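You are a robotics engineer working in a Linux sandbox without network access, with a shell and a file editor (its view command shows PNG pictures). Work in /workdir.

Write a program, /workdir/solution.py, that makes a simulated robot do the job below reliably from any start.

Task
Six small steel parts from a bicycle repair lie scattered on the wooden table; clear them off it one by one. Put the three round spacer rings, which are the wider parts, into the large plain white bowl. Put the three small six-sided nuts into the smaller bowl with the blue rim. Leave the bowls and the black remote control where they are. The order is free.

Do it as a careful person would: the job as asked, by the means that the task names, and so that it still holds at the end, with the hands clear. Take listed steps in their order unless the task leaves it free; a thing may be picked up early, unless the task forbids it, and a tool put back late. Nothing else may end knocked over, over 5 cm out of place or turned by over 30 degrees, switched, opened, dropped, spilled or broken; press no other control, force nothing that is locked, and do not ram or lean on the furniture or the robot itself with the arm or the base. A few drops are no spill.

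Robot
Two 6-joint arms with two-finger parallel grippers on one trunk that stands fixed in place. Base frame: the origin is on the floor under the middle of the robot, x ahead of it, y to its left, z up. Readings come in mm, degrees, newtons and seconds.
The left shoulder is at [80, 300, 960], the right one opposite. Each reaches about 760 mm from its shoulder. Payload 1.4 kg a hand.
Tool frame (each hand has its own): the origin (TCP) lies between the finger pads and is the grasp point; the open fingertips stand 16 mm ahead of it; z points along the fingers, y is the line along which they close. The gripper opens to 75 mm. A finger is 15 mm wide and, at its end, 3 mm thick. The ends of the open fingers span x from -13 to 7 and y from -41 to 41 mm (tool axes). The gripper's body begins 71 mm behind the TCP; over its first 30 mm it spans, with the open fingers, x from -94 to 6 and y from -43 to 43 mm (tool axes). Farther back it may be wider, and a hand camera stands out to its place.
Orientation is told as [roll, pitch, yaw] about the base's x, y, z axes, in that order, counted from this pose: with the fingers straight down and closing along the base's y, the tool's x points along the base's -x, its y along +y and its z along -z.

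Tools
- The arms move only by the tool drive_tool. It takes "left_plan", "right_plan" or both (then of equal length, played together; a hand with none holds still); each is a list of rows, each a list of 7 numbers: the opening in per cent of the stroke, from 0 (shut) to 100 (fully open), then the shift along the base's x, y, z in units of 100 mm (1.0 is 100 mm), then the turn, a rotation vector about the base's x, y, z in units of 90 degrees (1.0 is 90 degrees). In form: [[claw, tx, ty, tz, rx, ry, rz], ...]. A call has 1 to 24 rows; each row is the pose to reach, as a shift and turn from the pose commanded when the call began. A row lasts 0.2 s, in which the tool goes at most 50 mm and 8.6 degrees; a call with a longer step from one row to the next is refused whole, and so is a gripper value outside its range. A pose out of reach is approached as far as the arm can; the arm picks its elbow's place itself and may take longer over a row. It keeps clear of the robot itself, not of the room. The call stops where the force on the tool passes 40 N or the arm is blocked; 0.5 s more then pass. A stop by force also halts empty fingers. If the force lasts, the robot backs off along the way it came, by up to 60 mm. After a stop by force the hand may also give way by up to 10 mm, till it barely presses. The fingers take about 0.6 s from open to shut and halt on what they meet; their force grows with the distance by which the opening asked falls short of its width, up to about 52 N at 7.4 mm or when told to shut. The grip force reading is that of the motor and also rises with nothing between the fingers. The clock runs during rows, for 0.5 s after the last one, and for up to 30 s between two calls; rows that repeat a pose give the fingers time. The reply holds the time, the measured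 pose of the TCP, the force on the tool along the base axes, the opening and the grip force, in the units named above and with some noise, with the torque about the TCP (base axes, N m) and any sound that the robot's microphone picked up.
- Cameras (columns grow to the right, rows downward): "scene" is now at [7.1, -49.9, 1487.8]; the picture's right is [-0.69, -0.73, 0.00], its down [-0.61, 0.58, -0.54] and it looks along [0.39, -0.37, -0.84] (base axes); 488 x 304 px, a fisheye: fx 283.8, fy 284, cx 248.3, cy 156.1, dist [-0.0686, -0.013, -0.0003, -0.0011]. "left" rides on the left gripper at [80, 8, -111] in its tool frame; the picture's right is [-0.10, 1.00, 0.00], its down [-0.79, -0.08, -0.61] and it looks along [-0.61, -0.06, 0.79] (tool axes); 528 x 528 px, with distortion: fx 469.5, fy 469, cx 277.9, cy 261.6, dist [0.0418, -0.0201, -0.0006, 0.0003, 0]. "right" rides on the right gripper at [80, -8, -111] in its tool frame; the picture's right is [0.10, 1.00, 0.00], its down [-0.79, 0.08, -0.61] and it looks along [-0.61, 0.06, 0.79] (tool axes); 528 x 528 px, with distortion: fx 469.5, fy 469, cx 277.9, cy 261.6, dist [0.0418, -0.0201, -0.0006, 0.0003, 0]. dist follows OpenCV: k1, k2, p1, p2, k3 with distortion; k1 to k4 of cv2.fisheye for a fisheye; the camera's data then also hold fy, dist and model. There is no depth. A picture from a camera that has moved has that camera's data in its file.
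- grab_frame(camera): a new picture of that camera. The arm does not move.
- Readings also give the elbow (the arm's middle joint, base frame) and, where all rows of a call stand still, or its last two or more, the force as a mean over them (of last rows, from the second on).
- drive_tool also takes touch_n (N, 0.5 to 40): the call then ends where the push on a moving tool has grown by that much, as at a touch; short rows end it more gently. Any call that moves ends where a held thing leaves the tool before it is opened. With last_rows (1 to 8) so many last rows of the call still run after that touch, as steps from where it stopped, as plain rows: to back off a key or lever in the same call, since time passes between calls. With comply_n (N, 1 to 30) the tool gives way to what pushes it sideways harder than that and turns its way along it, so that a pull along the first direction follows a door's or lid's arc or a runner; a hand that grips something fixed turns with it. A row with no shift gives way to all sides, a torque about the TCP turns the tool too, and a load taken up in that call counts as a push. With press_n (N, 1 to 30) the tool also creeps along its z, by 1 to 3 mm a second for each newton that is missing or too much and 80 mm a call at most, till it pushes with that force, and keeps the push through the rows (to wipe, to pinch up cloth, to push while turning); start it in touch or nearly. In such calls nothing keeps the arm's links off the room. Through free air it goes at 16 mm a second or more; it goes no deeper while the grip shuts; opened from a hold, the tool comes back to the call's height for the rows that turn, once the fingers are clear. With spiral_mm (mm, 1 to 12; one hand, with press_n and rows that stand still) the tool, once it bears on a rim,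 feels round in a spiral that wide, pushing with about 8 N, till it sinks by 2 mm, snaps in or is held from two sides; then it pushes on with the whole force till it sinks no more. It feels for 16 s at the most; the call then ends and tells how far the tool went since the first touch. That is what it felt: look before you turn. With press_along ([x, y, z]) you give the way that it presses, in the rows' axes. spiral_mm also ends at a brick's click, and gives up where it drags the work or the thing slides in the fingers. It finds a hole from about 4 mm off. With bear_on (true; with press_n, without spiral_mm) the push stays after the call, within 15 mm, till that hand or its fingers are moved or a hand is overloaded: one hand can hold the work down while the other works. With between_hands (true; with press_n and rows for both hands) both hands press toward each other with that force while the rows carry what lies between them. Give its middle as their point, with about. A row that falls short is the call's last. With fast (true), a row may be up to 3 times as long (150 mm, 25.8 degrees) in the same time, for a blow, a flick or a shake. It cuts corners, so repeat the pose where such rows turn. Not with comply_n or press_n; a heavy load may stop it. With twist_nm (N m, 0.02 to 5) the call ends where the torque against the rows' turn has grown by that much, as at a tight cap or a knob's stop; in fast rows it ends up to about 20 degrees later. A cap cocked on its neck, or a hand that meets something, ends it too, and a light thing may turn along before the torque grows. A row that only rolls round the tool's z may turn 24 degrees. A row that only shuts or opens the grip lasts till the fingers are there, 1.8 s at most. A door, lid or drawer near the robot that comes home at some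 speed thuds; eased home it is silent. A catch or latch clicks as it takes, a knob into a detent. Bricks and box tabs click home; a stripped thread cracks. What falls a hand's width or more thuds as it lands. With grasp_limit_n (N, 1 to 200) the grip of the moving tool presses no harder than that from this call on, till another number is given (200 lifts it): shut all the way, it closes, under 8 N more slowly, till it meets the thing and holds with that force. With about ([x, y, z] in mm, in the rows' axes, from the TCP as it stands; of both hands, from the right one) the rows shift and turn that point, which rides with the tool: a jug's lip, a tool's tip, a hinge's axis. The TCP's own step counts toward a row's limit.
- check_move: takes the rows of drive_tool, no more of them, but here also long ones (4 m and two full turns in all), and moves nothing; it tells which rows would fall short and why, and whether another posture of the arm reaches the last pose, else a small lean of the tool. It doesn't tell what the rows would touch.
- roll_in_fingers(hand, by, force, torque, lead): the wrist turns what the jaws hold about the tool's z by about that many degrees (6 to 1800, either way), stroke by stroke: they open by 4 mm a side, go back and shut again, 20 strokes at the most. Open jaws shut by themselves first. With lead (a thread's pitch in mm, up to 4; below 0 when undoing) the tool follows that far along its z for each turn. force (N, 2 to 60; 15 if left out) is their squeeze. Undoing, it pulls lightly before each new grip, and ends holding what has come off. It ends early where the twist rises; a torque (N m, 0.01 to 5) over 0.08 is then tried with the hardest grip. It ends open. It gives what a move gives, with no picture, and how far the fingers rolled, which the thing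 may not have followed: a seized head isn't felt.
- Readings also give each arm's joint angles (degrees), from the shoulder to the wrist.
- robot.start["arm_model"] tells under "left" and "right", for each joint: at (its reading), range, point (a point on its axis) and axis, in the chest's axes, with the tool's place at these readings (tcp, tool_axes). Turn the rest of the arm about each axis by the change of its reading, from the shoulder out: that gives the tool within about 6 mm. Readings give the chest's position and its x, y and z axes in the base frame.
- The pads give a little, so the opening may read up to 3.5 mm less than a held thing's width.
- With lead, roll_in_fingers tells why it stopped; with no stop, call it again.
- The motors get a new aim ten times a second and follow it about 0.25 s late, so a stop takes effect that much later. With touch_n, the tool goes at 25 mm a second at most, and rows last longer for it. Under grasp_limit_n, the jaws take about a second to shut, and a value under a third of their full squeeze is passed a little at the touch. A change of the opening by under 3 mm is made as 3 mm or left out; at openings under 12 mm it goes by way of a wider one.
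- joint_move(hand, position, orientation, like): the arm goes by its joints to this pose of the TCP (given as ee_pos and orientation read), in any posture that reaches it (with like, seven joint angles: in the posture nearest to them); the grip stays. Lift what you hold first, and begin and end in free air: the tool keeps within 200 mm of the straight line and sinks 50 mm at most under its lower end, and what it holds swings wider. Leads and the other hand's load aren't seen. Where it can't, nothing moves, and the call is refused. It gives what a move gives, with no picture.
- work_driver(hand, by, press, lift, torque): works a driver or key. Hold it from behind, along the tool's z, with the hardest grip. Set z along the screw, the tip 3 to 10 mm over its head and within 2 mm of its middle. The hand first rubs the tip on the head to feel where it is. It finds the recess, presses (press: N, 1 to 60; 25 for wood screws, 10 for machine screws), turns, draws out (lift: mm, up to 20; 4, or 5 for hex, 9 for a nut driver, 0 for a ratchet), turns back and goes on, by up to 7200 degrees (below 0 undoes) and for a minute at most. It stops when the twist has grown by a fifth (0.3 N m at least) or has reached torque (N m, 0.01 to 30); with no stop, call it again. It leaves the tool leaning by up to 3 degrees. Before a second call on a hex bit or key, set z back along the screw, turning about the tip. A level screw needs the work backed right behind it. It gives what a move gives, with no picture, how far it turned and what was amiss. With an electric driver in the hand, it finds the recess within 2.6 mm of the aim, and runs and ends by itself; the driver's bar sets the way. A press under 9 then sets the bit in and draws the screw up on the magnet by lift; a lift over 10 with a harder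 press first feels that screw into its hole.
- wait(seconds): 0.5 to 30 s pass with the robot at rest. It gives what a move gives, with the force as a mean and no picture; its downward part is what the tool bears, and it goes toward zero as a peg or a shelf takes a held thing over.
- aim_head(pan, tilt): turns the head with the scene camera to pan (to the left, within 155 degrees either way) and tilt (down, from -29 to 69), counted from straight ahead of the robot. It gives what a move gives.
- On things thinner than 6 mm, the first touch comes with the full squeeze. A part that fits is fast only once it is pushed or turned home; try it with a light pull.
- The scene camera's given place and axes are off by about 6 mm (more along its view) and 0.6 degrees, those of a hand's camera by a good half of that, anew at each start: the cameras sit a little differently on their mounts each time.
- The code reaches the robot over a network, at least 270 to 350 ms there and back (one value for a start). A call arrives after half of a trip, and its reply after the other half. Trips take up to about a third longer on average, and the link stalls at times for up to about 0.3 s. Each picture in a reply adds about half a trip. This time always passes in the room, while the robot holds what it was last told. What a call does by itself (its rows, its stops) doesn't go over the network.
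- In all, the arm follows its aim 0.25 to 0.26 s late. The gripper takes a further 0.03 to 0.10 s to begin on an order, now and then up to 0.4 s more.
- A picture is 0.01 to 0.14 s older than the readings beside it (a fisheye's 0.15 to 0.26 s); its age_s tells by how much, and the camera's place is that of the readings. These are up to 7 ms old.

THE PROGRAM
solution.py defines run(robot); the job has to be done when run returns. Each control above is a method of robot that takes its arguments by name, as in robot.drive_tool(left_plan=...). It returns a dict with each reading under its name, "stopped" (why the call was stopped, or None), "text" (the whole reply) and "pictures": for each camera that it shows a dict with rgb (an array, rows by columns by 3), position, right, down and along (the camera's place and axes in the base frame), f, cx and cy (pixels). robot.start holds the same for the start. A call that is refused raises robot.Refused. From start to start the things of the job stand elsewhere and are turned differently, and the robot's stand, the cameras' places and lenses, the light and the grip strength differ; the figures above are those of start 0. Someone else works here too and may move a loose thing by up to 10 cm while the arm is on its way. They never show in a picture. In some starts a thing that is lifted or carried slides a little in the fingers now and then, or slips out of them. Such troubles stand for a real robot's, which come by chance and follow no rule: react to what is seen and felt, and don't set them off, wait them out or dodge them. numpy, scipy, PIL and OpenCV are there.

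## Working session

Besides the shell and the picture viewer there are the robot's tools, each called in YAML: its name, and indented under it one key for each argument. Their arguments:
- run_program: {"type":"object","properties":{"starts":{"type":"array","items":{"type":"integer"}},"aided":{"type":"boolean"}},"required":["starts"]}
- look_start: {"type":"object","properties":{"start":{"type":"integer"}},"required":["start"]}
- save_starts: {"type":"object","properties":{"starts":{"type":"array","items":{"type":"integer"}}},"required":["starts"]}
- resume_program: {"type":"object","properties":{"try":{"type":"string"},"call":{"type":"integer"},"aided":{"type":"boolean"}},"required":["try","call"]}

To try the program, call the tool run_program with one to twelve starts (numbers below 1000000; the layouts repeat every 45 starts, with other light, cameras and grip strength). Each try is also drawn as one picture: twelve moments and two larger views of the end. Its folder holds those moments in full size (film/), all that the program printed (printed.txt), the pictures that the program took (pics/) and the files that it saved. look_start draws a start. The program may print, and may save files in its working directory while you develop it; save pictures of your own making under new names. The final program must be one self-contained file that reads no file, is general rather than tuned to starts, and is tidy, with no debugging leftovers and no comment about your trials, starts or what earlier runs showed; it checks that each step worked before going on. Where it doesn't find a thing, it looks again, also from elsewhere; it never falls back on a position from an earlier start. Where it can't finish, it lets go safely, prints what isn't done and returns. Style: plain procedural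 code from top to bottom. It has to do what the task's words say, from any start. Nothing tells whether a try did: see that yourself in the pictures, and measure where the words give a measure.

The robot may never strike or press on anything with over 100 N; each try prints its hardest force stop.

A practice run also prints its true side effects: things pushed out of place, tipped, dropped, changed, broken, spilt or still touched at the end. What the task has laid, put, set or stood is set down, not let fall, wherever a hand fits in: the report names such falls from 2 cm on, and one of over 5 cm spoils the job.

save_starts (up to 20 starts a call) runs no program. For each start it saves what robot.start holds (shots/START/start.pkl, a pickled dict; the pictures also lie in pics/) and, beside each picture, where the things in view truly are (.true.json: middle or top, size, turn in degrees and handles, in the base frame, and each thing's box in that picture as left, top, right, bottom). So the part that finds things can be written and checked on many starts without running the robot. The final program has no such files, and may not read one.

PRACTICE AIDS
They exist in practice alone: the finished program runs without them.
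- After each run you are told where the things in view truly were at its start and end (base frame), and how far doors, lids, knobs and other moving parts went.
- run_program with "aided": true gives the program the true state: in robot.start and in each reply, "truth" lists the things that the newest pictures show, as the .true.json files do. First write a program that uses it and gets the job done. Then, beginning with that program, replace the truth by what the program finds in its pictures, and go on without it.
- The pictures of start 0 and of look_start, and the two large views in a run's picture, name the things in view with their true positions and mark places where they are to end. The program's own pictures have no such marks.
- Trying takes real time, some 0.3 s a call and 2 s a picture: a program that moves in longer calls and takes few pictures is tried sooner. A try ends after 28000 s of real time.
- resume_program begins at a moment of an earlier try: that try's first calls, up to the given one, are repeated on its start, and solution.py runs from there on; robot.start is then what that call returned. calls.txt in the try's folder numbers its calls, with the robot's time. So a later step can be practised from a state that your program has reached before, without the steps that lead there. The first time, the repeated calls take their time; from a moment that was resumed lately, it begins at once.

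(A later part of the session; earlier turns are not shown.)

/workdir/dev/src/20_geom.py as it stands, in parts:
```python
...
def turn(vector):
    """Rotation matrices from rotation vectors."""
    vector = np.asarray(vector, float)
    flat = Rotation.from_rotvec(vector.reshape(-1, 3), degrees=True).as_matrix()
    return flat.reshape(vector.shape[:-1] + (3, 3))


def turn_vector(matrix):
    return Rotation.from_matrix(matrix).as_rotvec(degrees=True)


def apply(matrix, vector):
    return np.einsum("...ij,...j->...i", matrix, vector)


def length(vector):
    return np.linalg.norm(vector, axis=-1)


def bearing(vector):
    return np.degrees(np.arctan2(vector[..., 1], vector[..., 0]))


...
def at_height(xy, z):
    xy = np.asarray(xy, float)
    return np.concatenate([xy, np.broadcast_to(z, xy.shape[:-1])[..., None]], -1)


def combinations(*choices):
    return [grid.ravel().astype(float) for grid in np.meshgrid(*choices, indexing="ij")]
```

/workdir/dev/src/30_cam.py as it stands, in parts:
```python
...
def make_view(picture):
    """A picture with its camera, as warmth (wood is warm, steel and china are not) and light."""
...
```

```bash
cd /workdir; ls; ls dev dev/src runs; for f in dev/src/*.py; do echo "#### $f"; cat $f; done
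```

```text
dev
pics
runs
shots
solution.py
start0
view
dev:
005_start0.obs
005_start14.obs
005_start26.obs
an1.py
an2.py
an3.py
base.py
cam.py
kin.py
layouts.py
reach.py
src
t_scene.py
tips.py
vis.py

dev/src:
10_head.py
20_geom.py
30_cam.py
40_scene.py

runs:
004_start0
005_start0
005_start14
005_start17
005_start26
006_start18
006_start38
006_start44
006_start8
007_start21
#### dev/src/10_head.py
"""Clears three spacer rings and three nuts off a table, each kind into its bowl.

The head camera finds the things roughly. The hand cameras find them exactly, and their
pictures also calibrate the arms, whose readings are some millimetres and degrees off.
Lengths are in mm and angles in degrees; places are in the base frame.
"""
from types import SimpleNamespace as Record

import cv2
import numpy as np
from scipy import ndimage
from scipy.optimize import least_squares, minimize
from scipy.spatial.transform import Rotation

# ---------------------------------------------------------------- the things of the job

TABLE = 760.0  # nominal height of the table top; the calibration takes up any difference
RADIUS = {"ring": 17.0, "nut": 10.2, "white bowl": 75.0, "blue bowl": 52.0}
HEIGHT = {"ring": 10.0, "nut": 8.0, "white bowl": 71.0, "blue bowl": 51.0}
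BOWL_FOR = {"ring": "white bowl", "nut": "blue bowl"}
PARTS_OF_A_KIND = 3
#### dev/src/20_geom.py


# ---------------------------------------------------------------- geometry

def turn(vector):
    """Rotation matrices from rotation vectors."""
    vector = np.asarray(vector, float)
    flat = Rotation.from_rotvec(vector.reshape(-1, 3), degrees=True).as_matrix()
    return flat.reshape(vector.shape[:-1] + (3, 3))


def turn_vector(matrix):
    return Rotation.from_matrix(matrix).as_rotvec(degrees=True)


def apply(matrix, vector):
    return np.einsum("...ij,...j->...i", matrix, vector)


def length(vector):
    return np.linalg.norm(vector, axis=-1)


def bearing(vector):
    return np.degrees(np.arctan2(vector[..., 1], vector[..., 0]))


def direction(angle):
    return np.stack([np.cos(np.radians(angle)), np.sin(np.radians(angle))], -1)


def at_height(xy, z):
    xy = np.asarray(xy, float)
    return np.concatenate([xy, np.broadcast_to(z, xy.shape[:-1])[..., None]], -1)


def combinations(*choices):
    return [grid.ravel().astype(float) for grid in np.meshgrid(*choices, indexing="ij")]
#### dev/src/30_cam.py


# ---------------------------------------------------------------- cameras

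def make_view(picture):
    """A picture with its camera, as warmth (wood is warm, steel and china are not) and light."""
    rgb = cv2.GaussianBlur(np.asarray(picture["rgb"], np.float32), (0, 0), 0.6)
    axes = np.array([picture["right"], picture["down"], picture["along"]], float).T
    return Record(
        rgb=rgb,
        warmth=np.log((0.6 * rgb[..., 0] + 0.4 * rgb[..., 1] + 12) / (rgb[..., 2] + 12)),
        light=np.log(rgb.mean(2) + 25),
        place=np.array(picture["position"], float),
        axes=Rotation.from_matrix(axes).as_matrix(),
        focal=np.array([picture["f"], picture.get("fy", picture["f"])], float),
        centre=np.array([picture["cx"], picture["cy"]], float),
        dist=np.array(picture.get("dist", [0.0] * 5), float),
        fisheye=picture.get("model") == "fisheye",
        usable=np.ones(rgb.shape[:2], np.float32))


def project(view, points):
    """Pixels at which points appear."""
    seen = (np.asarray(points, float) - view.place) @ view.axes
    flat = seen[..., :2] / np.maximum(seen[..., 2:], 1e-3)
    square = (flat ** 2).sum(-1, keepdims=True)
    if view.fisheye:
        angle = np.arctan(np.sqrt(square))
        flat = flat * angle * np.polyval([*view.dist[3::-1], 1], angle ** 2) / np.sqrt(square + 1e-12)
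    else:
        flat = flat * np.polyval([view.dist[1], view.dist[0], 1], np.minimum(square, 1.2))
    return view.centre + view.focal * flat


def sight_line(view, pixel):
    """The line of sight through a pixel, in the camera's axes."""
    matrix = np.array([[view.focal[0], 0, view.centre[0]], [0, view.focal[1], view.centre[1]], [0, 0, 1]])
    pixel = np.array(pixel, float).reshape(1, 1, 2)
    if view.fisheye:
        flat = cv2.fisheye.undistortPoints(pixel, matrix, view.dist[:4])
    else:
        flat = cv2.undistortPoints(pixel, matrix, np.r_[view.dist[:2], 0, 0])
    line = np.r_[flat.ravel(), 1]
    return line / length(line)


def sample(view, image, points):
    """An image's values at rows and columns of points; NaN outside the picture."""
    pixels = np.clip(project(view, points), -50, 5000).astype(np.float32)
    return cv2.remap(image, pixels[..., 0], pixels[..., 1], cv2.INTER_LINEAR,
                     borderMode=cv2.BORDER_CONSTANT, borderValue=np.nan)


def level_grid(middle, half, step, z):
    """Points of a level square around a place."""
    ticks = np.arange(-int(half / step), int(half / step) + 1) * step
    return at_height(np.stack(np.meshgrid(middle[0] + ticks, middle[1] + ticks, indexing="ij"), -1), z)
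#### dev/src/40_scene.py


# ---------------------------------------------------------------- finding things

def ring_mean(image, inner, outer):
    """Mean of an image over a ring around each pixel (radii in pixels)."""
    ticks = np.arange(-int(outer), int(outer) + 1)
    radius = np.hypot(*np.meshgrid(ticks, ticks))
    kernel = ((radius >= inner) & (radius <= outer)).astype(np.float32)
    return cv2.filter2D(image.astype(np.float32), -1, kernel / kernel.sum(), borderType=cv2.BORDER_CONSTANT)


def table_pixels(view):
    """Pixels that show bare table: bright, and warmer than white."""
    red = view.rgb[..., 0]
    bright = red > 0.5 * np.percentile(red, 92)
    return (bright & (view.warmth > 0.08)).astype(np.float32)


def rough_bowls(view):
    """Both bowls in a picture of the head camera: white discs at the height of their rims."""
    step, found = 4.0, {}
    wood = table_pixels(view)
    bright = view.light > np.percentile(view.light, 90) - 0.45
    blue = np.clip(-view.warmth / 0.25, 0, 1) * (view.rgb[..., 2] > 50) * (view.rgb[..., 2] > view.rgb[..., 1] * 1.08)
    for kind in ("blue bowl", "white bowl"):
        radius = RADIUS[kind] / step
        grid = level_grid((600, 0), 750, step, TABLE + HEIGHT[kind])
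        warmth, lit, bare, bluish = (np.nan_to_num(sample(view, image.astype(np.float32), grid))
                                     for image in (np.clip(view.warmth, 0, 0.45), bright, wood, blue))
        inside = ring_mean(warmth, 0, radius * 0.9)
        score = (ring_mean(warmth, radius * 1.05, radius * 1.4) - inside) * ring_mean(lit, 0, radius * 0.85) ** 2
        score *= ring_mean(bare, radius * 1.5, radius * 2.2) > 0.55
        if kind == "blue bowl":
            score *= np.minimum(ring_mean(bluish, radius * 0.9, radius * 1.45) / 0.05, 1)
        elif "blue bowl" in found:
            score *= length(grid[..., :2] - found["blue bowl"]) > 110
        if score.max() > 0.04:
            found[kind] = grid[np.unravel_index(score.argmax(), score.shape)][:2]
    return found
```

```bash
cd /workdir; for f in dev/base.py dev/vis.py dev/tips.py dev/t_scene.py; do echo "#### $f"; cat $f; done
```

```text
#### dev/base.py
import numpy as np, pickle, time
from scipy.spatial.transform import Rotation as Ro
from scipy.optimize import least_squares
LOG=[]
J=[0,1,3,4,5,6]
def rot(v): return Ro.from_rotvec(v).as_matrix()
R0=np.diag([-1.,1,-1])
def ori2R(o): return Ro.from_euler('xyz',o,degrees=True).as_matrix()@R0
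def R2ori(R): return Ro.from_matrix(R@R0.T).as_euler('xyz',degrees=True)
class Arm:
    def __init__(s,start,h,robot=None):
        s.h=h; s.robot=robot
        m=start['arm_model'][h]; c=np.array(start['chest position'])
        s.at=np.array(m['at'])[J]; s.ax=np.array(m['axis'])[J]; s.ax/=np.linalg.norm(s.ax,axis=1)[:,None]
        s.pt=np.array(m['point'])[J]+c; s.rng=np.array(m['range'])[J]
        s.tcp=np.array(m['tcp'])+c; s.R=Ro.from_matrix(np.array(m['tool_axes']).T).as_matrix()
        s.q=s.at.copy(); s.r=start; s.claw=100
    def fk(s,q,full=False):
        R=np.eye(3); t=np.zeros(3); A=[];P=[]
        for i in range(6):
            A.append(R@s.ax[i]); P.append(R@s.pt[i]+t)
            Ri=rot(s.ax[i]*np.radians(q[i]-s.at[i]))
            t=t+R@(s.pt[i]-Ri@s.pt[i]); R=R@Ri
        if full: return R@s.tcp+t,R@s.R,np.array(A),np.array(P)
        return R@s.tcp+t,R@s.R
    def ik(s,p,R,q0=None):
        def f(q):
            a,b=s.fk(q); return np.r_[a-p,300*Ro.from_matrix(b@R.T).as_rotvec()]
        r=least_squares(f,s.at if q0 is None else np.clip(q0,s.rng[:,0]+.1,s.rng[:,1]-.1),bounds=s.rng.T)
        return r.x,np.linalg.norm(r.fun)
    def call(s,name,tag=None,**k):
        r=getattr(s.robot,name)(**k)
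        if 'clock' in r: s.r=r
        LOG.append(dict(name=name,k=k,r=r,h=s.h,qc=s.q.copy(),tag=tag,last={a:b for a,b in s.r.items() if a not in('pictures','truth','text')}))
        if r['stopped']: print(name,r['stopped'])
        return r
    def jmove(s,q):
        p,R=s.fk(q); s.q=np.array(q,float)
        return s.call('joint_move',hand=s.h,position=p.tolist(),orientation=R2ori(R).tolist())
    def path(s,qs,claw=None,tag=None,**k):
        if claw is not None: s.claw=claw
        p0,Ra=s.fk(s.q); rows=[]
        for q in qs:
            p,R=s.fk(q); rows.append([s.claw,*((p-p0)/100).tolist(),*(Ro.from_matrix(R@Ra.T).as_rotvec(degrees=True)/90).tolist()])
        s.q=np.array(qs[-1],float)
        return s.call('drive_tool',tag=tag,**{s.h+'_plan':rows},**k)
    def go(s,q,step=35,claw=None,tag=None,hold=0):
        p0,Ra=s.fk(s.q); p,R=s.fk(q)
        n=int(max(np.linalg.norm(p-p0)/step,Ro.from_matrix(R@Ra.T).magnitude()/np.radians(6),np.abs(q-s.q).max()/8))+1
        qs=[s.q+(q-s.q)*(i+1)/n for i in range(n)]+[q]*hold
        for i in range(0,len(qs),24): r=s.path(qs[i:i+24],claw,tag)
        return r
    def look(s,tag=None): return s.call('grab_frame',tag=tag,camera=s.h)
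    def qr(s): return s.ik(np.array(s.r[s.h+'_ee_pos']),ori2R(s.r[s.h+'_orientation']),np.array(s.r[s.h+'_joint angles'])[J])[0]
def toolR(head,tilt,roll=0):
    return rot([0,0,np.radians(head)])@rot([0,-np.radians(tilt),0])@R0@rot([0,0,np.radians(roll)])
#### dev/vis.py
import numpy as np,cv2
from scipy import ndimage as ndi
from scipy.optimize import least_squares
TABLE=760.
SHAPE={'ring':(17.,10.),'nut':(9.5,8.)}
class View:
    def __init__(s,pic):
        s.pic=pic; s.rgb=np.asarray(pic['rgb'])
        s.pos=np.array(pic['position'],float)
        u,_,v=np.linalg.svd(np.array([pic['right'],pic['down'],pic['along']],float).T); s.axes=u@v
        s.K=np.array([[pic['f'],0,pic['cx']],[0,pic.get('fy',pic['f']),pic['cy']],[0,0,1.]])
        s.D=np.array(pic['dist'],float); s.fish=pic['model']=='fisheye'
    def project(s,P):
        X=(np.asarray(P,float)-s.pos)@s.axes
        z=np.maximum(X[...,2],1e-3); x=X[...,0]/z; y=X[...,1]/z
        r2=x*x+y*y
        if s.fish:
            r=np.sqrt(r2)+1e-9; t=np.arctan(r); t2=t*t
            k=t*(1+t2*(s.D[0]+t2*(s.D[1]+t2*(s.D[2]+t2*s.D[3]))))/r
            x,y=x*k,y*k
        else:
            r2=np.minimum(r2,1.2); k=1+r2*(s.D[0]+r2*(s.D[1]+r2*s.D[4]))
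            x,y=x*k+2*s.D[2]*x*y+s.D[3]*(r2+2*x*x),y*k+s.D[2]*(r2+2*y*y)+2*s.D[3]*x*y
        return np.stack([s.K[0,0]*x+s.K[0,2],s.K[1,1]*y+s.K[1,2]],-1)
    def rays(s,uv):
        uv=np.array(uv,float).reshape(-1,1,2)
        n=(cv2.fisheye.undistortPoints if s.fish else cv2.undistortPoints)(uv,s.K,s.D).reshape(-1,2)
        return np.c_[n,np.ones(len(n))]@s.axes.T
    def on_plane(s,uv,z):
        d=s.rays(uv); return s.pos+d*((z-s.pos[2])/d[:,2])[:,None]
    def sample(s,img,P,fill=np.nan):
        uv=np.clip(s.project(P),-50,2000).astype(np.float32)
        shape=uv.shape[:-1]; uv=uv.reshape(-1,shape[-1],2)
        out=cv2.remap(img,uv[...,0],uv[...,1],cv2.INTER_LINEAR,borderMode=cv2.BORDER_CONSTANT,borderValue=(fill,)*4)
        return out.reshape(shape+img.shape[2:])
def tones(rgb,blur=.8):
    f=cv2.GaussianBlur(rgb.astype(np.float32),(0,0),blur)
    warm=np.log((.6*f[...,0]+.4*f[...,1]+12)/(f[...,2]+12))
    lum=np.log(f.mean(2)+25)
    return warm,lum
def outline(kind,yaw,n=48):
    a=(np.arange(n)+.5)*2*np.pi/n
    if kind=='ring':
        nrm=np.c_[np.cos(a),np.sin(a)]; return 17*nrm,nrm
    side=np.floor(a/(np.pi/3)); f=yaw+side*np.pi/3
    nrm=np.c_[np.cos(f),np.sin(f)]; t=(a/(np.pi/3)-side-.5)*9.6
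    return 9.5*nrm+t[:,None]*np.c_[-nrm[:,1],nrm[:,0]],nrm
def fit_part(view,warm,lum,kind,near,reach,scales=(.9,.95,1,1.05,1.1),px=.5):
    R,H=SHAPE[kind]; half=reach+R*1.35+4; n=int(half/px)
    g=np.arange(-n,n+1)*px; X,Y=np.meshgrid(near[0]+g,near[1]+g,indexing='ij')
    P=np.stack([X,Y,np.full_like(X,TABLE+H)],-1)
    W=view.sample(warm,P); L=view.sample(lum,P)
    ok=np.isfinite(W); W=np.nan_to_num(W); L=np.nan_to_num(L)
    ok=cv2.erode(ok.astype(np.uint8),np.ones((9,9)))
    d=lambda I,ax: ndi.gaussian_filter(I,.6/px,order=(1,0) if ax==0 else (0,1))/px*ok
    Wx,Wy,Lx,Ly=d(W,0),d(W,1),d(L,0),d(L,1)
    m=int(reach/px); best=None
    yaws=[0] if kind=='ring' else np.radians(np.arange(0,60,7.5))
    maps={}
    for yaw in yaws:
        pts,nrm=outline(kind,yaw)
        E=[]
        for nv in nrm:
            key=tuple(nv.round(3))
            if key not in maps: maps[key]=np.tanh((Wx*nv[0]+Wy*nv[1])/.08)+.5*np.tanh(np.abs(Lx*nv[0]+Ly*nv[1])/.12)-.5*np.tanh(np.abs(-Lx*nv[1]+Ly*nv[0])/.12)
            E.append(maps[key])
        for s in scales:
            acc=0
            for (i,j),e in zip(np.round(pts*s/px).astype(int)+n,E): acc=acc+e[i-m:i+m+1,j-m:j+m+1]
            k=np.unravel_index(acc.argmax(),acc.shape); sc=acc[k]/len(pts)
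            if best is None or sc>best[0]: best=(sc,(k[0]-m)*px,(k[1]-m)*px,s,yaw)
    def score(x):
        pts,nrm=outline(kind,x[3],96); c=((pts*x[2]+x[:2])/px+n).T
        v=[ndi.map_coordinates(I,c,order=1) for I in (Wx,Wy,Lx,Ly)]
        return -np.mean(np.tanh((v[0]*nrm[:,0]+v[1]*nrm[:,1])/.16)+.5*np.tanh(np.abs(v[2]*nrm[:,0]+v[3]*nrm[:,1])/.24))
    from scipy.optimize import minimize
    x0=np.array(best[1:]); r=minimize(score,x0,method='Nelder-Mead',options=dict(initial_simplex=np.vstack([x0,x0+np.diag([.4,.4,.025,.06])]),xatol=.003,fatol=1e-4))
    x=r.x
    return dict(kind=kind,at=np.array([near[0]+x[0],near[1]+x[1],TABLE+H]),scale=x[2],yaw=x[3],score=best[0])
def draw(view,img,f,col=(0,255,0)):
    pts,_=outline(f['kind'],f['yaw'],48); P=f['at']+np.c_[pts*f['scale'],np.zeros(len(pts))]
    for u in view.project(P): cv2.circle(img,tuple(np.round(u*16).astype(int)),6,col,-1,shift=4)
#### dev/tips.py
from vis import *
from base import *
np.set_printoptions(precision=1,suppress=True,linewidth=200)
def find_tip(rgb,guess):
    g=cv2.GaussianBlur(rgb.astype(np.float32).max(2),(0,0),.7)
    u,v=np.round(guess).astype(int)
    box=g[v-35:v+55,u-40:u+40]
    dark=np.percentile(box[60:],10); light=np.median(box[:20])
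    if light<dark+70: return None
    lab,n=ndi.label(box<(dark+light)/2)
    ids=lab[-1][lab[-1]>0]
    if not len(ids): return None
    m=lab==np.bincount(ids).argmax()
    rows=np.flatnonzero(m.sum(1)>=3); top=rows[0]
    if top<3 or top>65 or m[top+2].sum()>16 or m[top+14].sum()>30: return None
    sub=np.clip((light-box)/(light-dark),0,1)*ndi.binary_dilation(m,iterations=2)
    cx=(sub[top+1:top+5]*np.arange(80)).sum()/sub[top+1:top+5].sum()
    col=box[top-3:top+4,int(round(cx))-1:int(round(cx))+2].mean(1)
    ty=top-3+np.interp(-(dark+light)/2,-np.minimum.accumulate(col),np.arange(7))
    return np.array([u-40+cx,v-35+ty])
if __name__=='__main__':
  for h in ('right','left'):
    P=[];M=[]
    for s in list(range(48))+[90,91]:
        st=pickle.load(open(f'../shots/{s}/start.pkl','rb')); v=View(st['pictures'][h])
        p=np.array(st[h+'_ee_pos']); R=ori2R(st[h+'_orientation']); M.append(np.r_[R.T@(v.pos-p),(R.T@v.axes).ravel()])
        t=[find_tip(v.rgb,v.project(p+R@np.array([2,sg*39,16]))) for sg in (-1,1)]
        if any(x is None for x in t): continue
        d=v.rays(t)@R; o=R.T@(v.pos-p)
        # depth so that both tips share x and z: solve with separation 78
        A=np.c_[-d[0],d[1]]; k=np.linalg.lstsq(A,[0,78,0],rcond=None)[0]
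        a,b=o+k[0]*d[0],o+k[1]*d[1]; P.append(np.r_[(a+b)/2,(b-a)[[0,2]],np.linalg.norm(t[0]-t[1])])
    P=np.array(P); print(h,len(P),P.mean(0),P.std(0)); print(np.mean(M,0).round(4).tolist(),np.std(M,0)[:3])
  st,L=pickle.load(open('../runs/007_start21/log.pkl','rb'))
  for e in L:
    if e['name']=='grab_frame' and e['h']=='right':
        v=View(e['r']['pictures']['right']); la=e['last']; p=np.array(la['right_ee_pos']); R=ori2R(la['right_orientation']); w=la['right_width']
        print(w,[find_tip(v.rgb,v.project(p+R@np.array([2,sg*(w/2+1.5),16]))) for sg in (-1,1)])
  v=View(st['pictures']['right']); print([find_tip(v.rgb,g) for g in ((158,205),(402,225))])
#### dev/t_scene.py
import glob,pickle,json,sys,os
exec(''.join(open(f).read() for f in sorted(glob.glob('/workdir/dev/src/*.py'))))
np.set_printoptions(precision=1,suppress=True,linewidth=200)
def scenes():
    for s in list(range(48))+[90,91]:
        st=pickle.load(open(f'../shots/{s}/start.pkl','rb'))
        yield s,st['pictures']['scene'],json.load(open(f'../shots/{s}/pics/000_scene.true.json'))['things']
    for s in (0,14,26):
        st,L=pickle.load(open(f'../runs/005_start{s}/log.pkl','rb'))
        e=[e for e in L if e['name']=='grab_frame'][0]['r']; yield f'p{s}',e['pictures']['scene'],e['truth']
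NAME={'stem spacer':'ring','axle nut':'nut','cereal bowl':'white bowl','prep bowl':'blue bowl'}
if __name__=='__main__':
  for s,pic,T in scenes():
    v=make_view(pic); b=rough_bowls(v); o=[]
    for t in T:
        k=NAME[t['name']]
        if 'bowl' in k:
            bx=t.get('box',[0]*4); o.append(f"{k[:4]} {b[k]-t['centre'][:2] if k in b else 'MISS %d'%(bx[2]-bx[0])}")
    print(s,*o,end=' | ')
```

```bash
cd /workdir; python3 -c "
import pickle,cv2,numpy as np
st,L=pickle.load(open('runs/005_start14/log.pkl','rb'))
e=[e for e in L if e['name']=='grab_frame'][0]['r']
a=cv2.resize(e['pictures']['scene']['rgb'],None,fx=528/304,fy=528/304)
b=st['pictures']['right']['rgb']
cv2.imwrite('view/a.png',np.hstack([a,b])[...,::-1])
print(st['arm_model']['right']); print(st.keys())
"; cat dev/layouts.py | head -30
```

```text
{'at': [24.1, 4.31, 0.0, 90.33, 85.27, 89.58, 24.05], 'range': [[-148.0, 173.0], [-88.0, 118.0], [0.0, 0.0], [2.0, 175.0], [-88.0, 88.0], [2.0, 178.0], [-118.0, 118.0]], 'point': [[60.0, -300.0, -40.9], [78.2, -291.8, 0.0], [78.2, -291.8, 0.0], [96.4, -283.7, 263.3], [323.7, -182.0, 303.2], [359.9, -165.8, 229.3], [323.8, -181.7, 193.9]], 'axis': [[0.0, 0.0, 1.0], [-0.4084, 0.9128, 0.0], [0.0, 0.0, 0.0], [-0.4084, 0.9128, 0.0], [-0.4084, 0.9128, 0.0], [-0.9128, -0.4084, -0.0014], [-0.0018, 0.0073, -1.0]], 'slides': [False, False, False, False, False, False, False], 'tcp': [279.5, -180.8, 63.0], 'tool_axes': [[-1.0, -0.0009, 0.0017], [-0.0008, 1.0, 0.0073], [-0.0018, 0.0073, -1.0]]}
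dict_keys(['stopped', 'text', 'clock', 'left_ee_pos', 'left_orientation', 'left_ft_force', 'left_ft_torque', 'left_width', 'left_grip_force', 'left_joint angles', 'left_elbow', 'right_ee_pos', 'right_orientation', 'right_ft_force', 'right_ft_torque', 'right_width', 'right_grip_force', 'right_joint angles', 'right_elbow', 'chest position', 'chest axes', 'head pan, tilt', 'truth', 'pictures', 'arm_model'])
import json,pickle,glob,numpy as np
for s in list(range(48))+[90,91]:
    th={}
    for c in ('scene','right','left'):
        for t in json.load(open(f'shots/{s}/pics/000_{c}.true.json'))['things']:
            th[(t['name'],tuple(t['centre']))]=t
    d=pickle.load(open(f'shots/{s}/start.pkl','rb'))
    out=[]
    for n in ('cereal bowl','prep bowl','stem spacer','axle nut'):
        out.append(n[:4]+' '+' '.join('(%d,%d)'%t['centre'][:2].__class__(t['centre'][:2])[0:2].__class__(t['centre'][:2]) if 0 else '(%d,%d)'%tuple(t['centre'][:2]) for (m,_),t in th.items() if m==n))
    others=[(t['name'],t['centre']) for t in th.values() if t['name'] not in ('cereal bowl','prep bowl','stem spacer','axle nut')]
    sizes={(t['name'][:4],tuple(t['size']),t['foot_top_z'][0]) for t in th.values()}
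    print(s,' | '.join(out),others,d['head pan, tilt'])
    if s<6 or s>44: print('    ',sorted(sizes), d['left_ee_pos'],d['right_ee_pos'])
```

View /workdir/view/a.png

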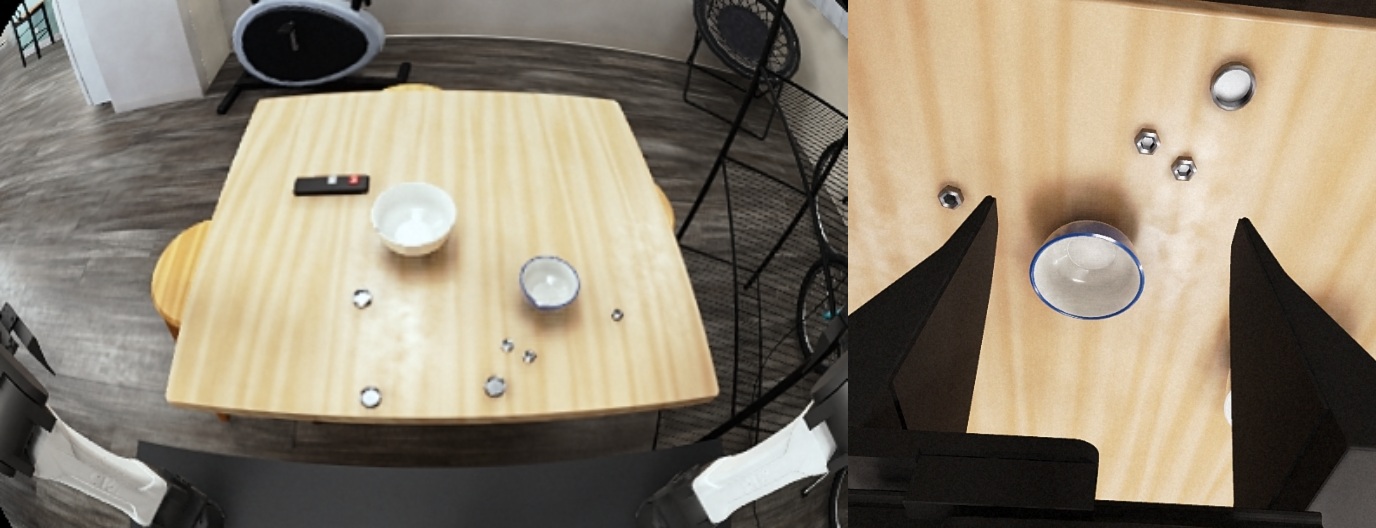

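```bash
cd /workdir/dev; mv src/40_scene.py old_scene.py
cat > src/25_arm.py <<'EOF'


# ---------------------------------------------------------------- the model of an arm

JOINTS = [0, 1, 3, 4, 5, 6]  # the third of the seven listed joints does not move
FINGERS_DOWN = np.diag([-1.0, 1.0, -1.0])
PARKED = np.array([-28.0, -10.0, 104.0, 86.0, 90.0, 0.0])  # folded beside the trunk
READY = np.array([0.0, 35.0, 85.0, 45.0, 90.0, 0.0])
STROKE = 75.0

# How far an arm's readings may be off: the zeros of six joints, the sag of three,
# the camera's shift and turn on its mount, and the height over the table.
ERROR_SIZES = np.array([0.7, 1, 1, 2, 2, 2] + [0.6] * 3 + [3.5] * 3 + [0.4] * 3 + [2.0])
NO_ERRORS = np.zeros(len(ERROR_SIZES))


def tool_axes(heading, tilt):
    """The tool with level fingertips that lean forward by tilt, towards heading."""
    return turn(np.multiply.outer(heading, [0, 0, 1])) @ turn(np.multiply.outer(tilt, [0, -1, 0])) @ FINGERS_DOWN


def read_pose(reply, side):
    axes = Rotation.from_euler("xyz", reply[side + "_orientation"], degrees=True).as_matrix() @ FINGERS_DOWN
    return np.array(reply[side + "_ee_pos"], float), axes


def make_arm(start, side):
    model = {key: np.array(value, float) for key, value in start["arm_model"][side].items()}
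    chest, axis = np.array(start["chest position"]), model["axis"][JOINTS]
    limits = model["range"][JOINTS] + [3, -3]
    limits[2, 0] = 22  # a little short of a straight elbow
    place, axes = read_pose(start, side)
    camera = make_view(start["pictures"][side])
    return Record(
        side=side, zero=model["at"][JOINTS], axis=axis / length(axis)[:, None], limits=limits,
        point=model["point"][JOINTS] + chest, tcp=model["tcp"] + chest,
        axes=Rotation.from_matrix(model["tool_axes"].T).as_matrix(),
        camera_place=(camera.place - place) @ axes, camera_axes=axes.T @ camera.axes,
        joints=model["at"][JOINTS], command=model["at"][JOINTS], width=start[side + "_width"],
        opening=STROKE, errors=NO_ERRORS, views=0)


def chain(arm, joints):
    """The tool's place and axes, then each joint's axis and a point on it."""
    rotation = np.broadcast_to(np.eye(3), joints.shape[:-1] + (3, 3))
    shift, axes, points = 0.0, [], []
    for index, (axis, point) in enumerate(zip(arm.axis, arm.point)):
        axes.append(rotation @ axis)
        points.append(rotation @ point + shift)
        rotation = rotation @ turn(np.multiply.outer(joints[..., index] - arm.zero[index], axis))
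        shift = points[-1] - rotation @ point
    return rotation @ arm.tcp + shift, rotation @ arm.axes, np.stack(axes, -2), np.stack(points, -2)


def true_chain(arm, joints, errors):
    """The same for an arm whose readings are off by these errors."""
    points = chain(arm, joints)[3]
    bent = joints + errors[:6]
    bent[..., 1:4] += errors[6:9] * length((points[..., 5:, :] - points[..., 1:4, :])[..., :2]) / 500
    place, *rest = chain(arm, bent)
    return place + [0, 0, errors[15]], *rest


def true_pose(arm, joints):
    return true_chain(arm, joints, arm.errors)[:2]


def camera_pose(arm, place, axes, errors):
    return place + axes @ (arm.camera_place + errors[9:12]), axes @ turn(errors[12:15]) @ arm.camera_axes


def solve_joints(arm, place, axes, errors, seed=None):
    """Joint readings that bring the tool as near as it gets to poses, and by how much it misses."""
    if seed is None:
        seed = READY + np.multiply.outer(bearing(place - arm.point[0]) * arm.axis[0, 2], np.eye(6)[0])
    joints = np.broadcast_to(seed, place.shape[:-1] + (6,))
    free = np.ones(joints.shape)
    for _ in range(20):
        at, at_axes, axis, point = true_chain(arm, joints, errors)
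        miss = np.concatenate([place - at, 3 * turn_vector(axes @ at_axes.swapaxes(-1, -2))], -1)
        slopes = np.concatenate([np.radians(np.cross(axis, at[..., None, :] - point)), 3 * axis], -1)
        free = np.where((joints <= arm.limits[:, 0]) & (apply(slopes, miss) < 0), 0.0, 1.0)
        slopes = slopes * free[..., None]
        normal = slopes @ slopes.swapaxes(-1, -2) + 0.02 * np.eye(6)
        step = np.linalg.solve(normal, apply(slopes, miss)[..., None])[..., 0]
        step /= np.maximum(np.abs(step).max(-1, keepdims=True) / 25, 1)
        joints = np.clip(joints + step, *arm.limits.T)
    return joints, length(miss)
EOF
cat > src/50_move.py <<'EOF'


# ---------------------------------------------------------------- moving

TRAVEL_HEIGHT = TABLE + 150  # a move by the joints may sink 50 mm and still clears the bowls


def take_readings(arm, reply):
    seed = np.array(reply[arm.side + "_joint angles"])[JOINTS]
    arm.joints = solve_joints(arm, *read_pose(reply, arm.side), NO_ERRORS, seed)[0]
    arm.width = reply[arm.side + "_width"]


def drive(world, arm, path):
    """Commands a path of joint angles, row by row. False if the robot stopped it."""
    for first in range(0, len(path), 24):
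        joints = np.array(path[first:first + 24])
        start, start_axes = chain(arm, arm.command)[:2]
        places, axes = chain(arm, joints)[:2]
        rows = np.column_stack([np.full(len(joints), 100 * arm.opening / STROKE),
                                (places - start) / 100, turn_vector(axes @ start_axes.T) / 90])
        reply = world.robot.drive_tool(**{arm.side + "_plan": rows.tolist()})
        take_readings(arm, reply)
        if reply["stopped"]:
            arm.command = arm.joints
            return False
        arm.command = joints[-1]
    return True


def set_opening(world, arm, opening):
    arm.opening = opening
    return drive(world, arm, [arm.command])


def glide(world, arm, poses, step=30.0):
    """Takes the tool along straight lines through true poses."""
    start, start_axes = true_pose(arm, arm.command)
    path = [arm.command]
    for place, axes in poses:
        swing = turn_vector(axes @ start_axes.T)
        count = int(max(length(place - start) / step, length(swing) / 6)) + 1
        share = np.arange(1, count + 1)[:, None] / count
        line = start + share * (place - start), turn(share * swing) @ start_axes
        path.extend(solve_joints(arm, *line, arm.errors, path[-1])[0])
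        start, start_axes = true_pose(arm, path[-1])
    return drive(world, arm, path[1:])


def rise(world, arm, height):
    place, axes = true_pose(arm, arm.command)
    return place[2] > height - 1 or glide(world, arm, [(at_height(place[:2], height), axes)])


def swing_to(world, arm, joints):
    """Goes up, then by the joints to a posture high over the table."""
    rise(world, arm, TRAVEL_HEIGHT)
    place, axes = chain(arm, joints)[:2]
    orientation = Rotation.from_matrix(axes @ FINGERS_DOWN).as_euler("xyz", degrees=True)
    reply = world.robot.joint_move(hand=arm.side, position=place.tolist(), orientation=orientation.tolist(),
                                   like=np.insert(joints, 2, 0).tolist())
    take_readings(arm, reply)
    arm.command = arm.joints if reply["stopped"] else joints
    return not reply["stopped"]


def park(world, arm):
    return np.array_equal(arm.command, PARKED) or swing_to(world, arm, PARKED)
EOF
cat > src/60_plan.py <<'EOF'


# ---------------------------------------------------------------- planning

def plan_view(arm, spot, aside=0.0, distance=300.0):
    """Joint angles from which the hand camera sees a spot from above, beside the fingers."""
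    swing, tilt, farther = combinations(range(-45, 46, 15), range(-10, 51, 5), (0, 40, 80, 130))
    axes = tool_axes(bearing(spot - arm.point[0, :2]) + swing, tilt)
    line = axes @ arm.camera_axes @ [0, -0.26, 0.966]
    place = at_height(spot, TABLE) - (distance + farther)[:, None] * line - axes @ arm.camera_place
    joints, miss = solve_joints(arm, place, axes, arm.errors)
    cost = np.abs(tilt) + np.abs(swing - aside) / 2 + farther / 5
    cost[(miss > 1) | (place[:, 2] < TRAVEL_HEIGHT) | (length(place[:, :2] - arm.point[0, :2]) < 170)] = np.inf
    return Record(arm=arm, joints=joints[cost.argmin()], cost=cost.min())
EOF
cat > logproxy.py <<'EOF'


# ================= DEV ONLY =================
import pickle, time, traceback
class Proxy:
    def __init__(s, robot):
        s.r = robot; s.start = robot.start; s.Refused = robot.Refused; s.log = []; s.last = robot.start
    def __getattr__(s, name):
        def call(**k):
            try:
                r = getattr(s.r, name)(**k)
            except s.r.Refused as e:
                print('   REFUSED', name, str(e)[:300]); s.log.append(dict(name=name, k=k, refused=str(e))); raise
            if 'clock' in r: s.last = r
            s.log.append(dict(name=name, k=k, r=r, last={a: b for a, b in s.last.items() if a not in ('pictures', 'truth', 'text', 'arm_model')}))
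            if r.get('stopped'): print('   STOPPED', len(s.log), name, r['stopped'])
            return r
        return call
_run = run
def run(robot):
    np.set_printoptions(precision=1, suppress=True, linewidth=200)
    p = Proxy(robot)
    try: _run(p)
    except Exception: traceback.print_exc(); print(traceback.format_exc())
    finally: pickle.dump((robot.start, p.log), open('log.pkl', 'wb'))
EOF
cat > collect.py <<'EOF'


def run(robot):
    world = Record(robot=robot)
    arms = [make_arm(robot.start, s) for s in ("right", "left")]
    for a in arms: park(world, a)
    robot.aim_head(pan=0, tilt=55)
    r = robot.grab_frame(camera="scene")
    T = r["truth"]
    for a, names in zip(arms, (("prep bowl", "axle nut"), ("cereal bowl", "stem spacer"))):
        sp = [t for t in T if t["name"] == names[0]][:1] + [t for t in T if t["name"] == names[1]][:2]
        for t, aside in zip(sp, (0, -30, 30)):
            v = plan_view(a, np.array(t["centre"][:2]), aside, 340 if "bowl" in t["name"] else 300)
            print(a.side, t["name"], t["centre"], v.cost, v.joints)
            if np.isfinite(v.cost):
                swing_to(world, a, v.joints); robot.grab_frame(camera=a.side)
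        park(world, a)
EOF
python3 - <<'EOF'
import re
s=open('src/20_geom.py').read()
s=s.replace('''def turn_vector(matrix):
    return Rotation.from_matrix(matrix).as_rotvec(degrees=True)
''','''def turn_vector(matrix):
    return Rotation.from_matrix(matrix).as_rotvec(degrees=True)
''')
open('src/20_geom.py','w').write(s)
EOF
cat src/*.py collect.py logproxy.py > ../solution.py
cat > lib.py <<'EOF'
import glob,pickle,json,sys,os,time
exec(compile(''.join(open(f).read() for f in sorted(glob.glob('/workdir/dev/src/*.py'))),'/tmp/all.py','exec'))
open('/tmp/all.py','w').write(''.join(open(f).read() for f in sorted(glob.glob('/workdir/dev/src/*.py'))))
np.set_printoptions(precision=1,suppress=True,linewidth=200)
NAME={'stem spacer':'ring','axle nut':'nut','cereal bowl':'white bowl','prep bowl':'blue bowl'}
EOF
python3 - <<'EOF'
from lib import *
st=pickle.load(open('../shots/3/start.pkl','rb'))
for side in ('right','left'):
    a=make_arm(st,side)
    print(a.camera_place, solve_joints(a,*read_pose(st,side),NO_ERRORS))
    for sp in [(250,-300),(240,0),(760,-400),(700,0),(300,-530),(500,200),(760,300)]:
        t=time.time(); v=plan_view(a,np.array(sp,float)); print(sp,v.cost,v.joints,chain(a,v.joints)[0],round(time.time()-t,2))
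EOF
```

```text
[  79.7   -8.3 -110.8] (array([ 9.3,  4.8, 89.7, 85. , 89.6,  9.4]), np.float64(1.2776299279669743))
(250, -300) 10.0 [ -0.8   1.2 117.6  71.2  90.1  -0.7] [ 244.  -303.4  929.7] 0.04
(240, 0) 0.0 [58.5 19.9 93.5 66.6 90.  -0.5] [224.7 -32.1 926.1] 0.04
(760, -400) 38.0 [-8.7 52.  47.6 50.3 89.7 -0.5] [ 615.3 -384.3  910.5] 0.04
(700, 0) 38.0 [24.6 51.9 47.9 50.2 89.7 -0.5] [570.4 -66.2 910.5] 0.04
(300, -530) 0.0 [-44.4  16.1  98.4  65.4  90.   -0.6] [ 272.1 -508.   926.1] 0.04
(500, 200) 33.0 [48.1 49.9 47.3 57.8 89.8 -0.5] [416.6  97.8 922.6] 0.04
(760, 300) inf [42.2 70.6 22.  26.5 99.2 64.6] [585.7 193.4 960.9] 0.04
[  80.8    8.1 -110.5] (array([ 0.3,  4.5, 89.9, 85. , 90.3, -0.2]), np.float64(0.39001259841275715))
(250, -300) 28.0 [71.9 50.9 41.8 67.3 89.8 -0.5] [ 219.  -187.9  934.2] 0.04
(240, 0) 0.0 [58.6 20.1 93.  66.8 90.  -0.5] [224.8  30.9 926.5] 0.04
(760, -400) inf [ 51.2  78.9  22.   11.5 102.9 -48.5] [ 572.  -226.8  909.6] 0.04
(700, 0) 38.0 [24.7 52.2 47.  50.7 89.8 -0.4] [570.8  65.3 911.3] 0.04
(300, -530) 66.0 [73.1 58.8 35.6 45.6 89.5 -0.6] [ 238.2 -289.   925.3] 0.04
(500, 200) 0.0 [12.5 46.  52.5 81.5 90.  -0.4] [467.2 210.4 926.5] 0.03
(760, 300) 38.0 [-0.5 49.7 51.7 48.6 89.8 -0.4] [615.3 304.3 911.3] 0.04
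```

```bash
cd /workdir/dev; python3 - <<'EOF'
s=open('src/25_arm.py').read()
s=s.replace('''    limits = model["range"][JOINTS] + [3, -3]
    limits[2, 0] = 22  # a little short of a straight elbow
''','''    limits = model["range"][JOINTS] + [2, -2]
    limits[2, 0] = 22  # a little short of a straight elbow
''')
a=s.index('def solve_joints')
s=s[:a]+'''def solve_joints(arm, place, axes, seed, errors, limits):
    """Joint angles that bring the tool as near as it gets to poses, and by how much it misses."""
    joints = np.broadcast_to(seed, place.shape[:-1] + (6,))
    for _ in range(16):
        at, at_axes, axis, point = true_chain(arm, joints, errors)
        miss = np.concatenate([place - at, 3 * turn_vector(axes @ at_axes.swapaxes(-1, -2))], -1)
        slopes = np.concatenate([np.radians(np.cross(axis, at[..., None, :] - point)), 3 * axis], -1)
        pull = apply(slopes, miss)
        slopes[((joints <= limits[:, 0]) & (pull < 0)) | ((joints >= limits[:, 1]) & (pull > 0))] = 0
        normal = slopes @ slopes.swapaxes(-1, -2) + 0.02 * np.eye(6)
        step = np.linalg.solve(normal, apply(slopes, miss)[..., None])[..., 0]
        joints = np.clip(joints + step / np.maximum(np.abs(step).max(-1, keepdims=True) / 25, 1), *limits.T)
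    return joints, length(miss)


def joints_for(arm, place, axes, seed=None):
    """What the joints have to read for the tool to be truly at these poses, and the miss."""
    if seed is None:
        seed = READY + np.multiply.outer(bearing(place - arm.point[0]) * arm.axis[0, 2], np.eye(6)[0])
    return solve_joints(arm, place, axes, seed, arm.errors, arm.limits)


def joints_read(arm, place, axes, seed):
    """The joint angles behind a pose that the robot has read; poses come with finer digits."""
    return solve_joints(arm, place, axes, seed, NO_ERRORS, arm.limits + [-10, 10])[0]
'''
open('src/25_arm.py','w').write(s)
s=open('src/50_move.py').read()
s=s.replace("solve_joints(arm, *read_pose(reply, arm.side), NO_ERRORS, seed)[0]","joints_read(arm, *read_pose(reply, arm.side), seed)")
s=s.replace("solve_joints(arm, *line, arm.errors, path[-1])[0]","joints_for(arm, *line, path[-1])[0]")
open('src/50_move.py','w').write(s)
s=open('src/60_plan.py').read()
s=s.replace("solve_joints(arm, place, axes, arm.errors)","joints_for(arm, place, axes)")
s=s.replace("+ farther / 5\n","+ farther / 5 + np.maximum(PARKED[0] - joints[:, 0], 0)\n")
open('src/60_plan.py','w').write(s)
EOF
cat src/*.py collect.py logproxy.py > ../solution.py
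python3 - <<'EOF'
from lib import *
st=pickle.load(open('../shots/3/start.pkl','rb'))
for side in ('right',):
    a=make_arm(st,side)
    print(a.camera_place, joints_for(a,*read_pose(st,side)))
    for sp in [(250,-300),(240,0),(760,-400),(700,0),(300,-530),(500,200),(760,300)]:
        t=time.time(); v=plan_view(a,np.array(sp,float)); print(sp,v.cost,v.joints,chain(a,v.joints)[0],round(time.time()-t,2))
EOF
```

```text
[  79.7   -8.3 -110.8] (array([ 9.3,  4.8, 89.7, 85.2, 89.6,  9.4]), np.float64(1.645143109342704e-13))
(250, -300) 10.0 [ -0.8   1.2 117.6  71.2  90.1  -0.7] [ 244.  -303.4  929.7] 0.03
(240, 0) 0.0 [58.5 19.9 93.5 66.6 90.  -0.5] [224.7 -32.1 926.1] 0.03
(760, -400) 38.0 [-8.7 52.  47.6 50.3 89.7 -0.5] [ 615.3 -384.3  910.5] 0.03
(700, 0) 38.0 [24.6 51.9 47.9 50.2 89.7 -0.5] [570.4 -66.2 910.5] 0.03
(300, -530) 16.358124632686483 [-44.4  16.1  98.4  65.4  90.   -0.6] [ 272.1 -508.   926.1] 0.03
(500, 200) 33.0 [48.1 49.9 47.3 57.8 89.8 -0.5] [416.6  97.8 922.6] 0.03
(760, 300) inf [41.8 68.8 22.  30.8 98.4 64.4] [579.3 184.6 967.8] 0.03
```

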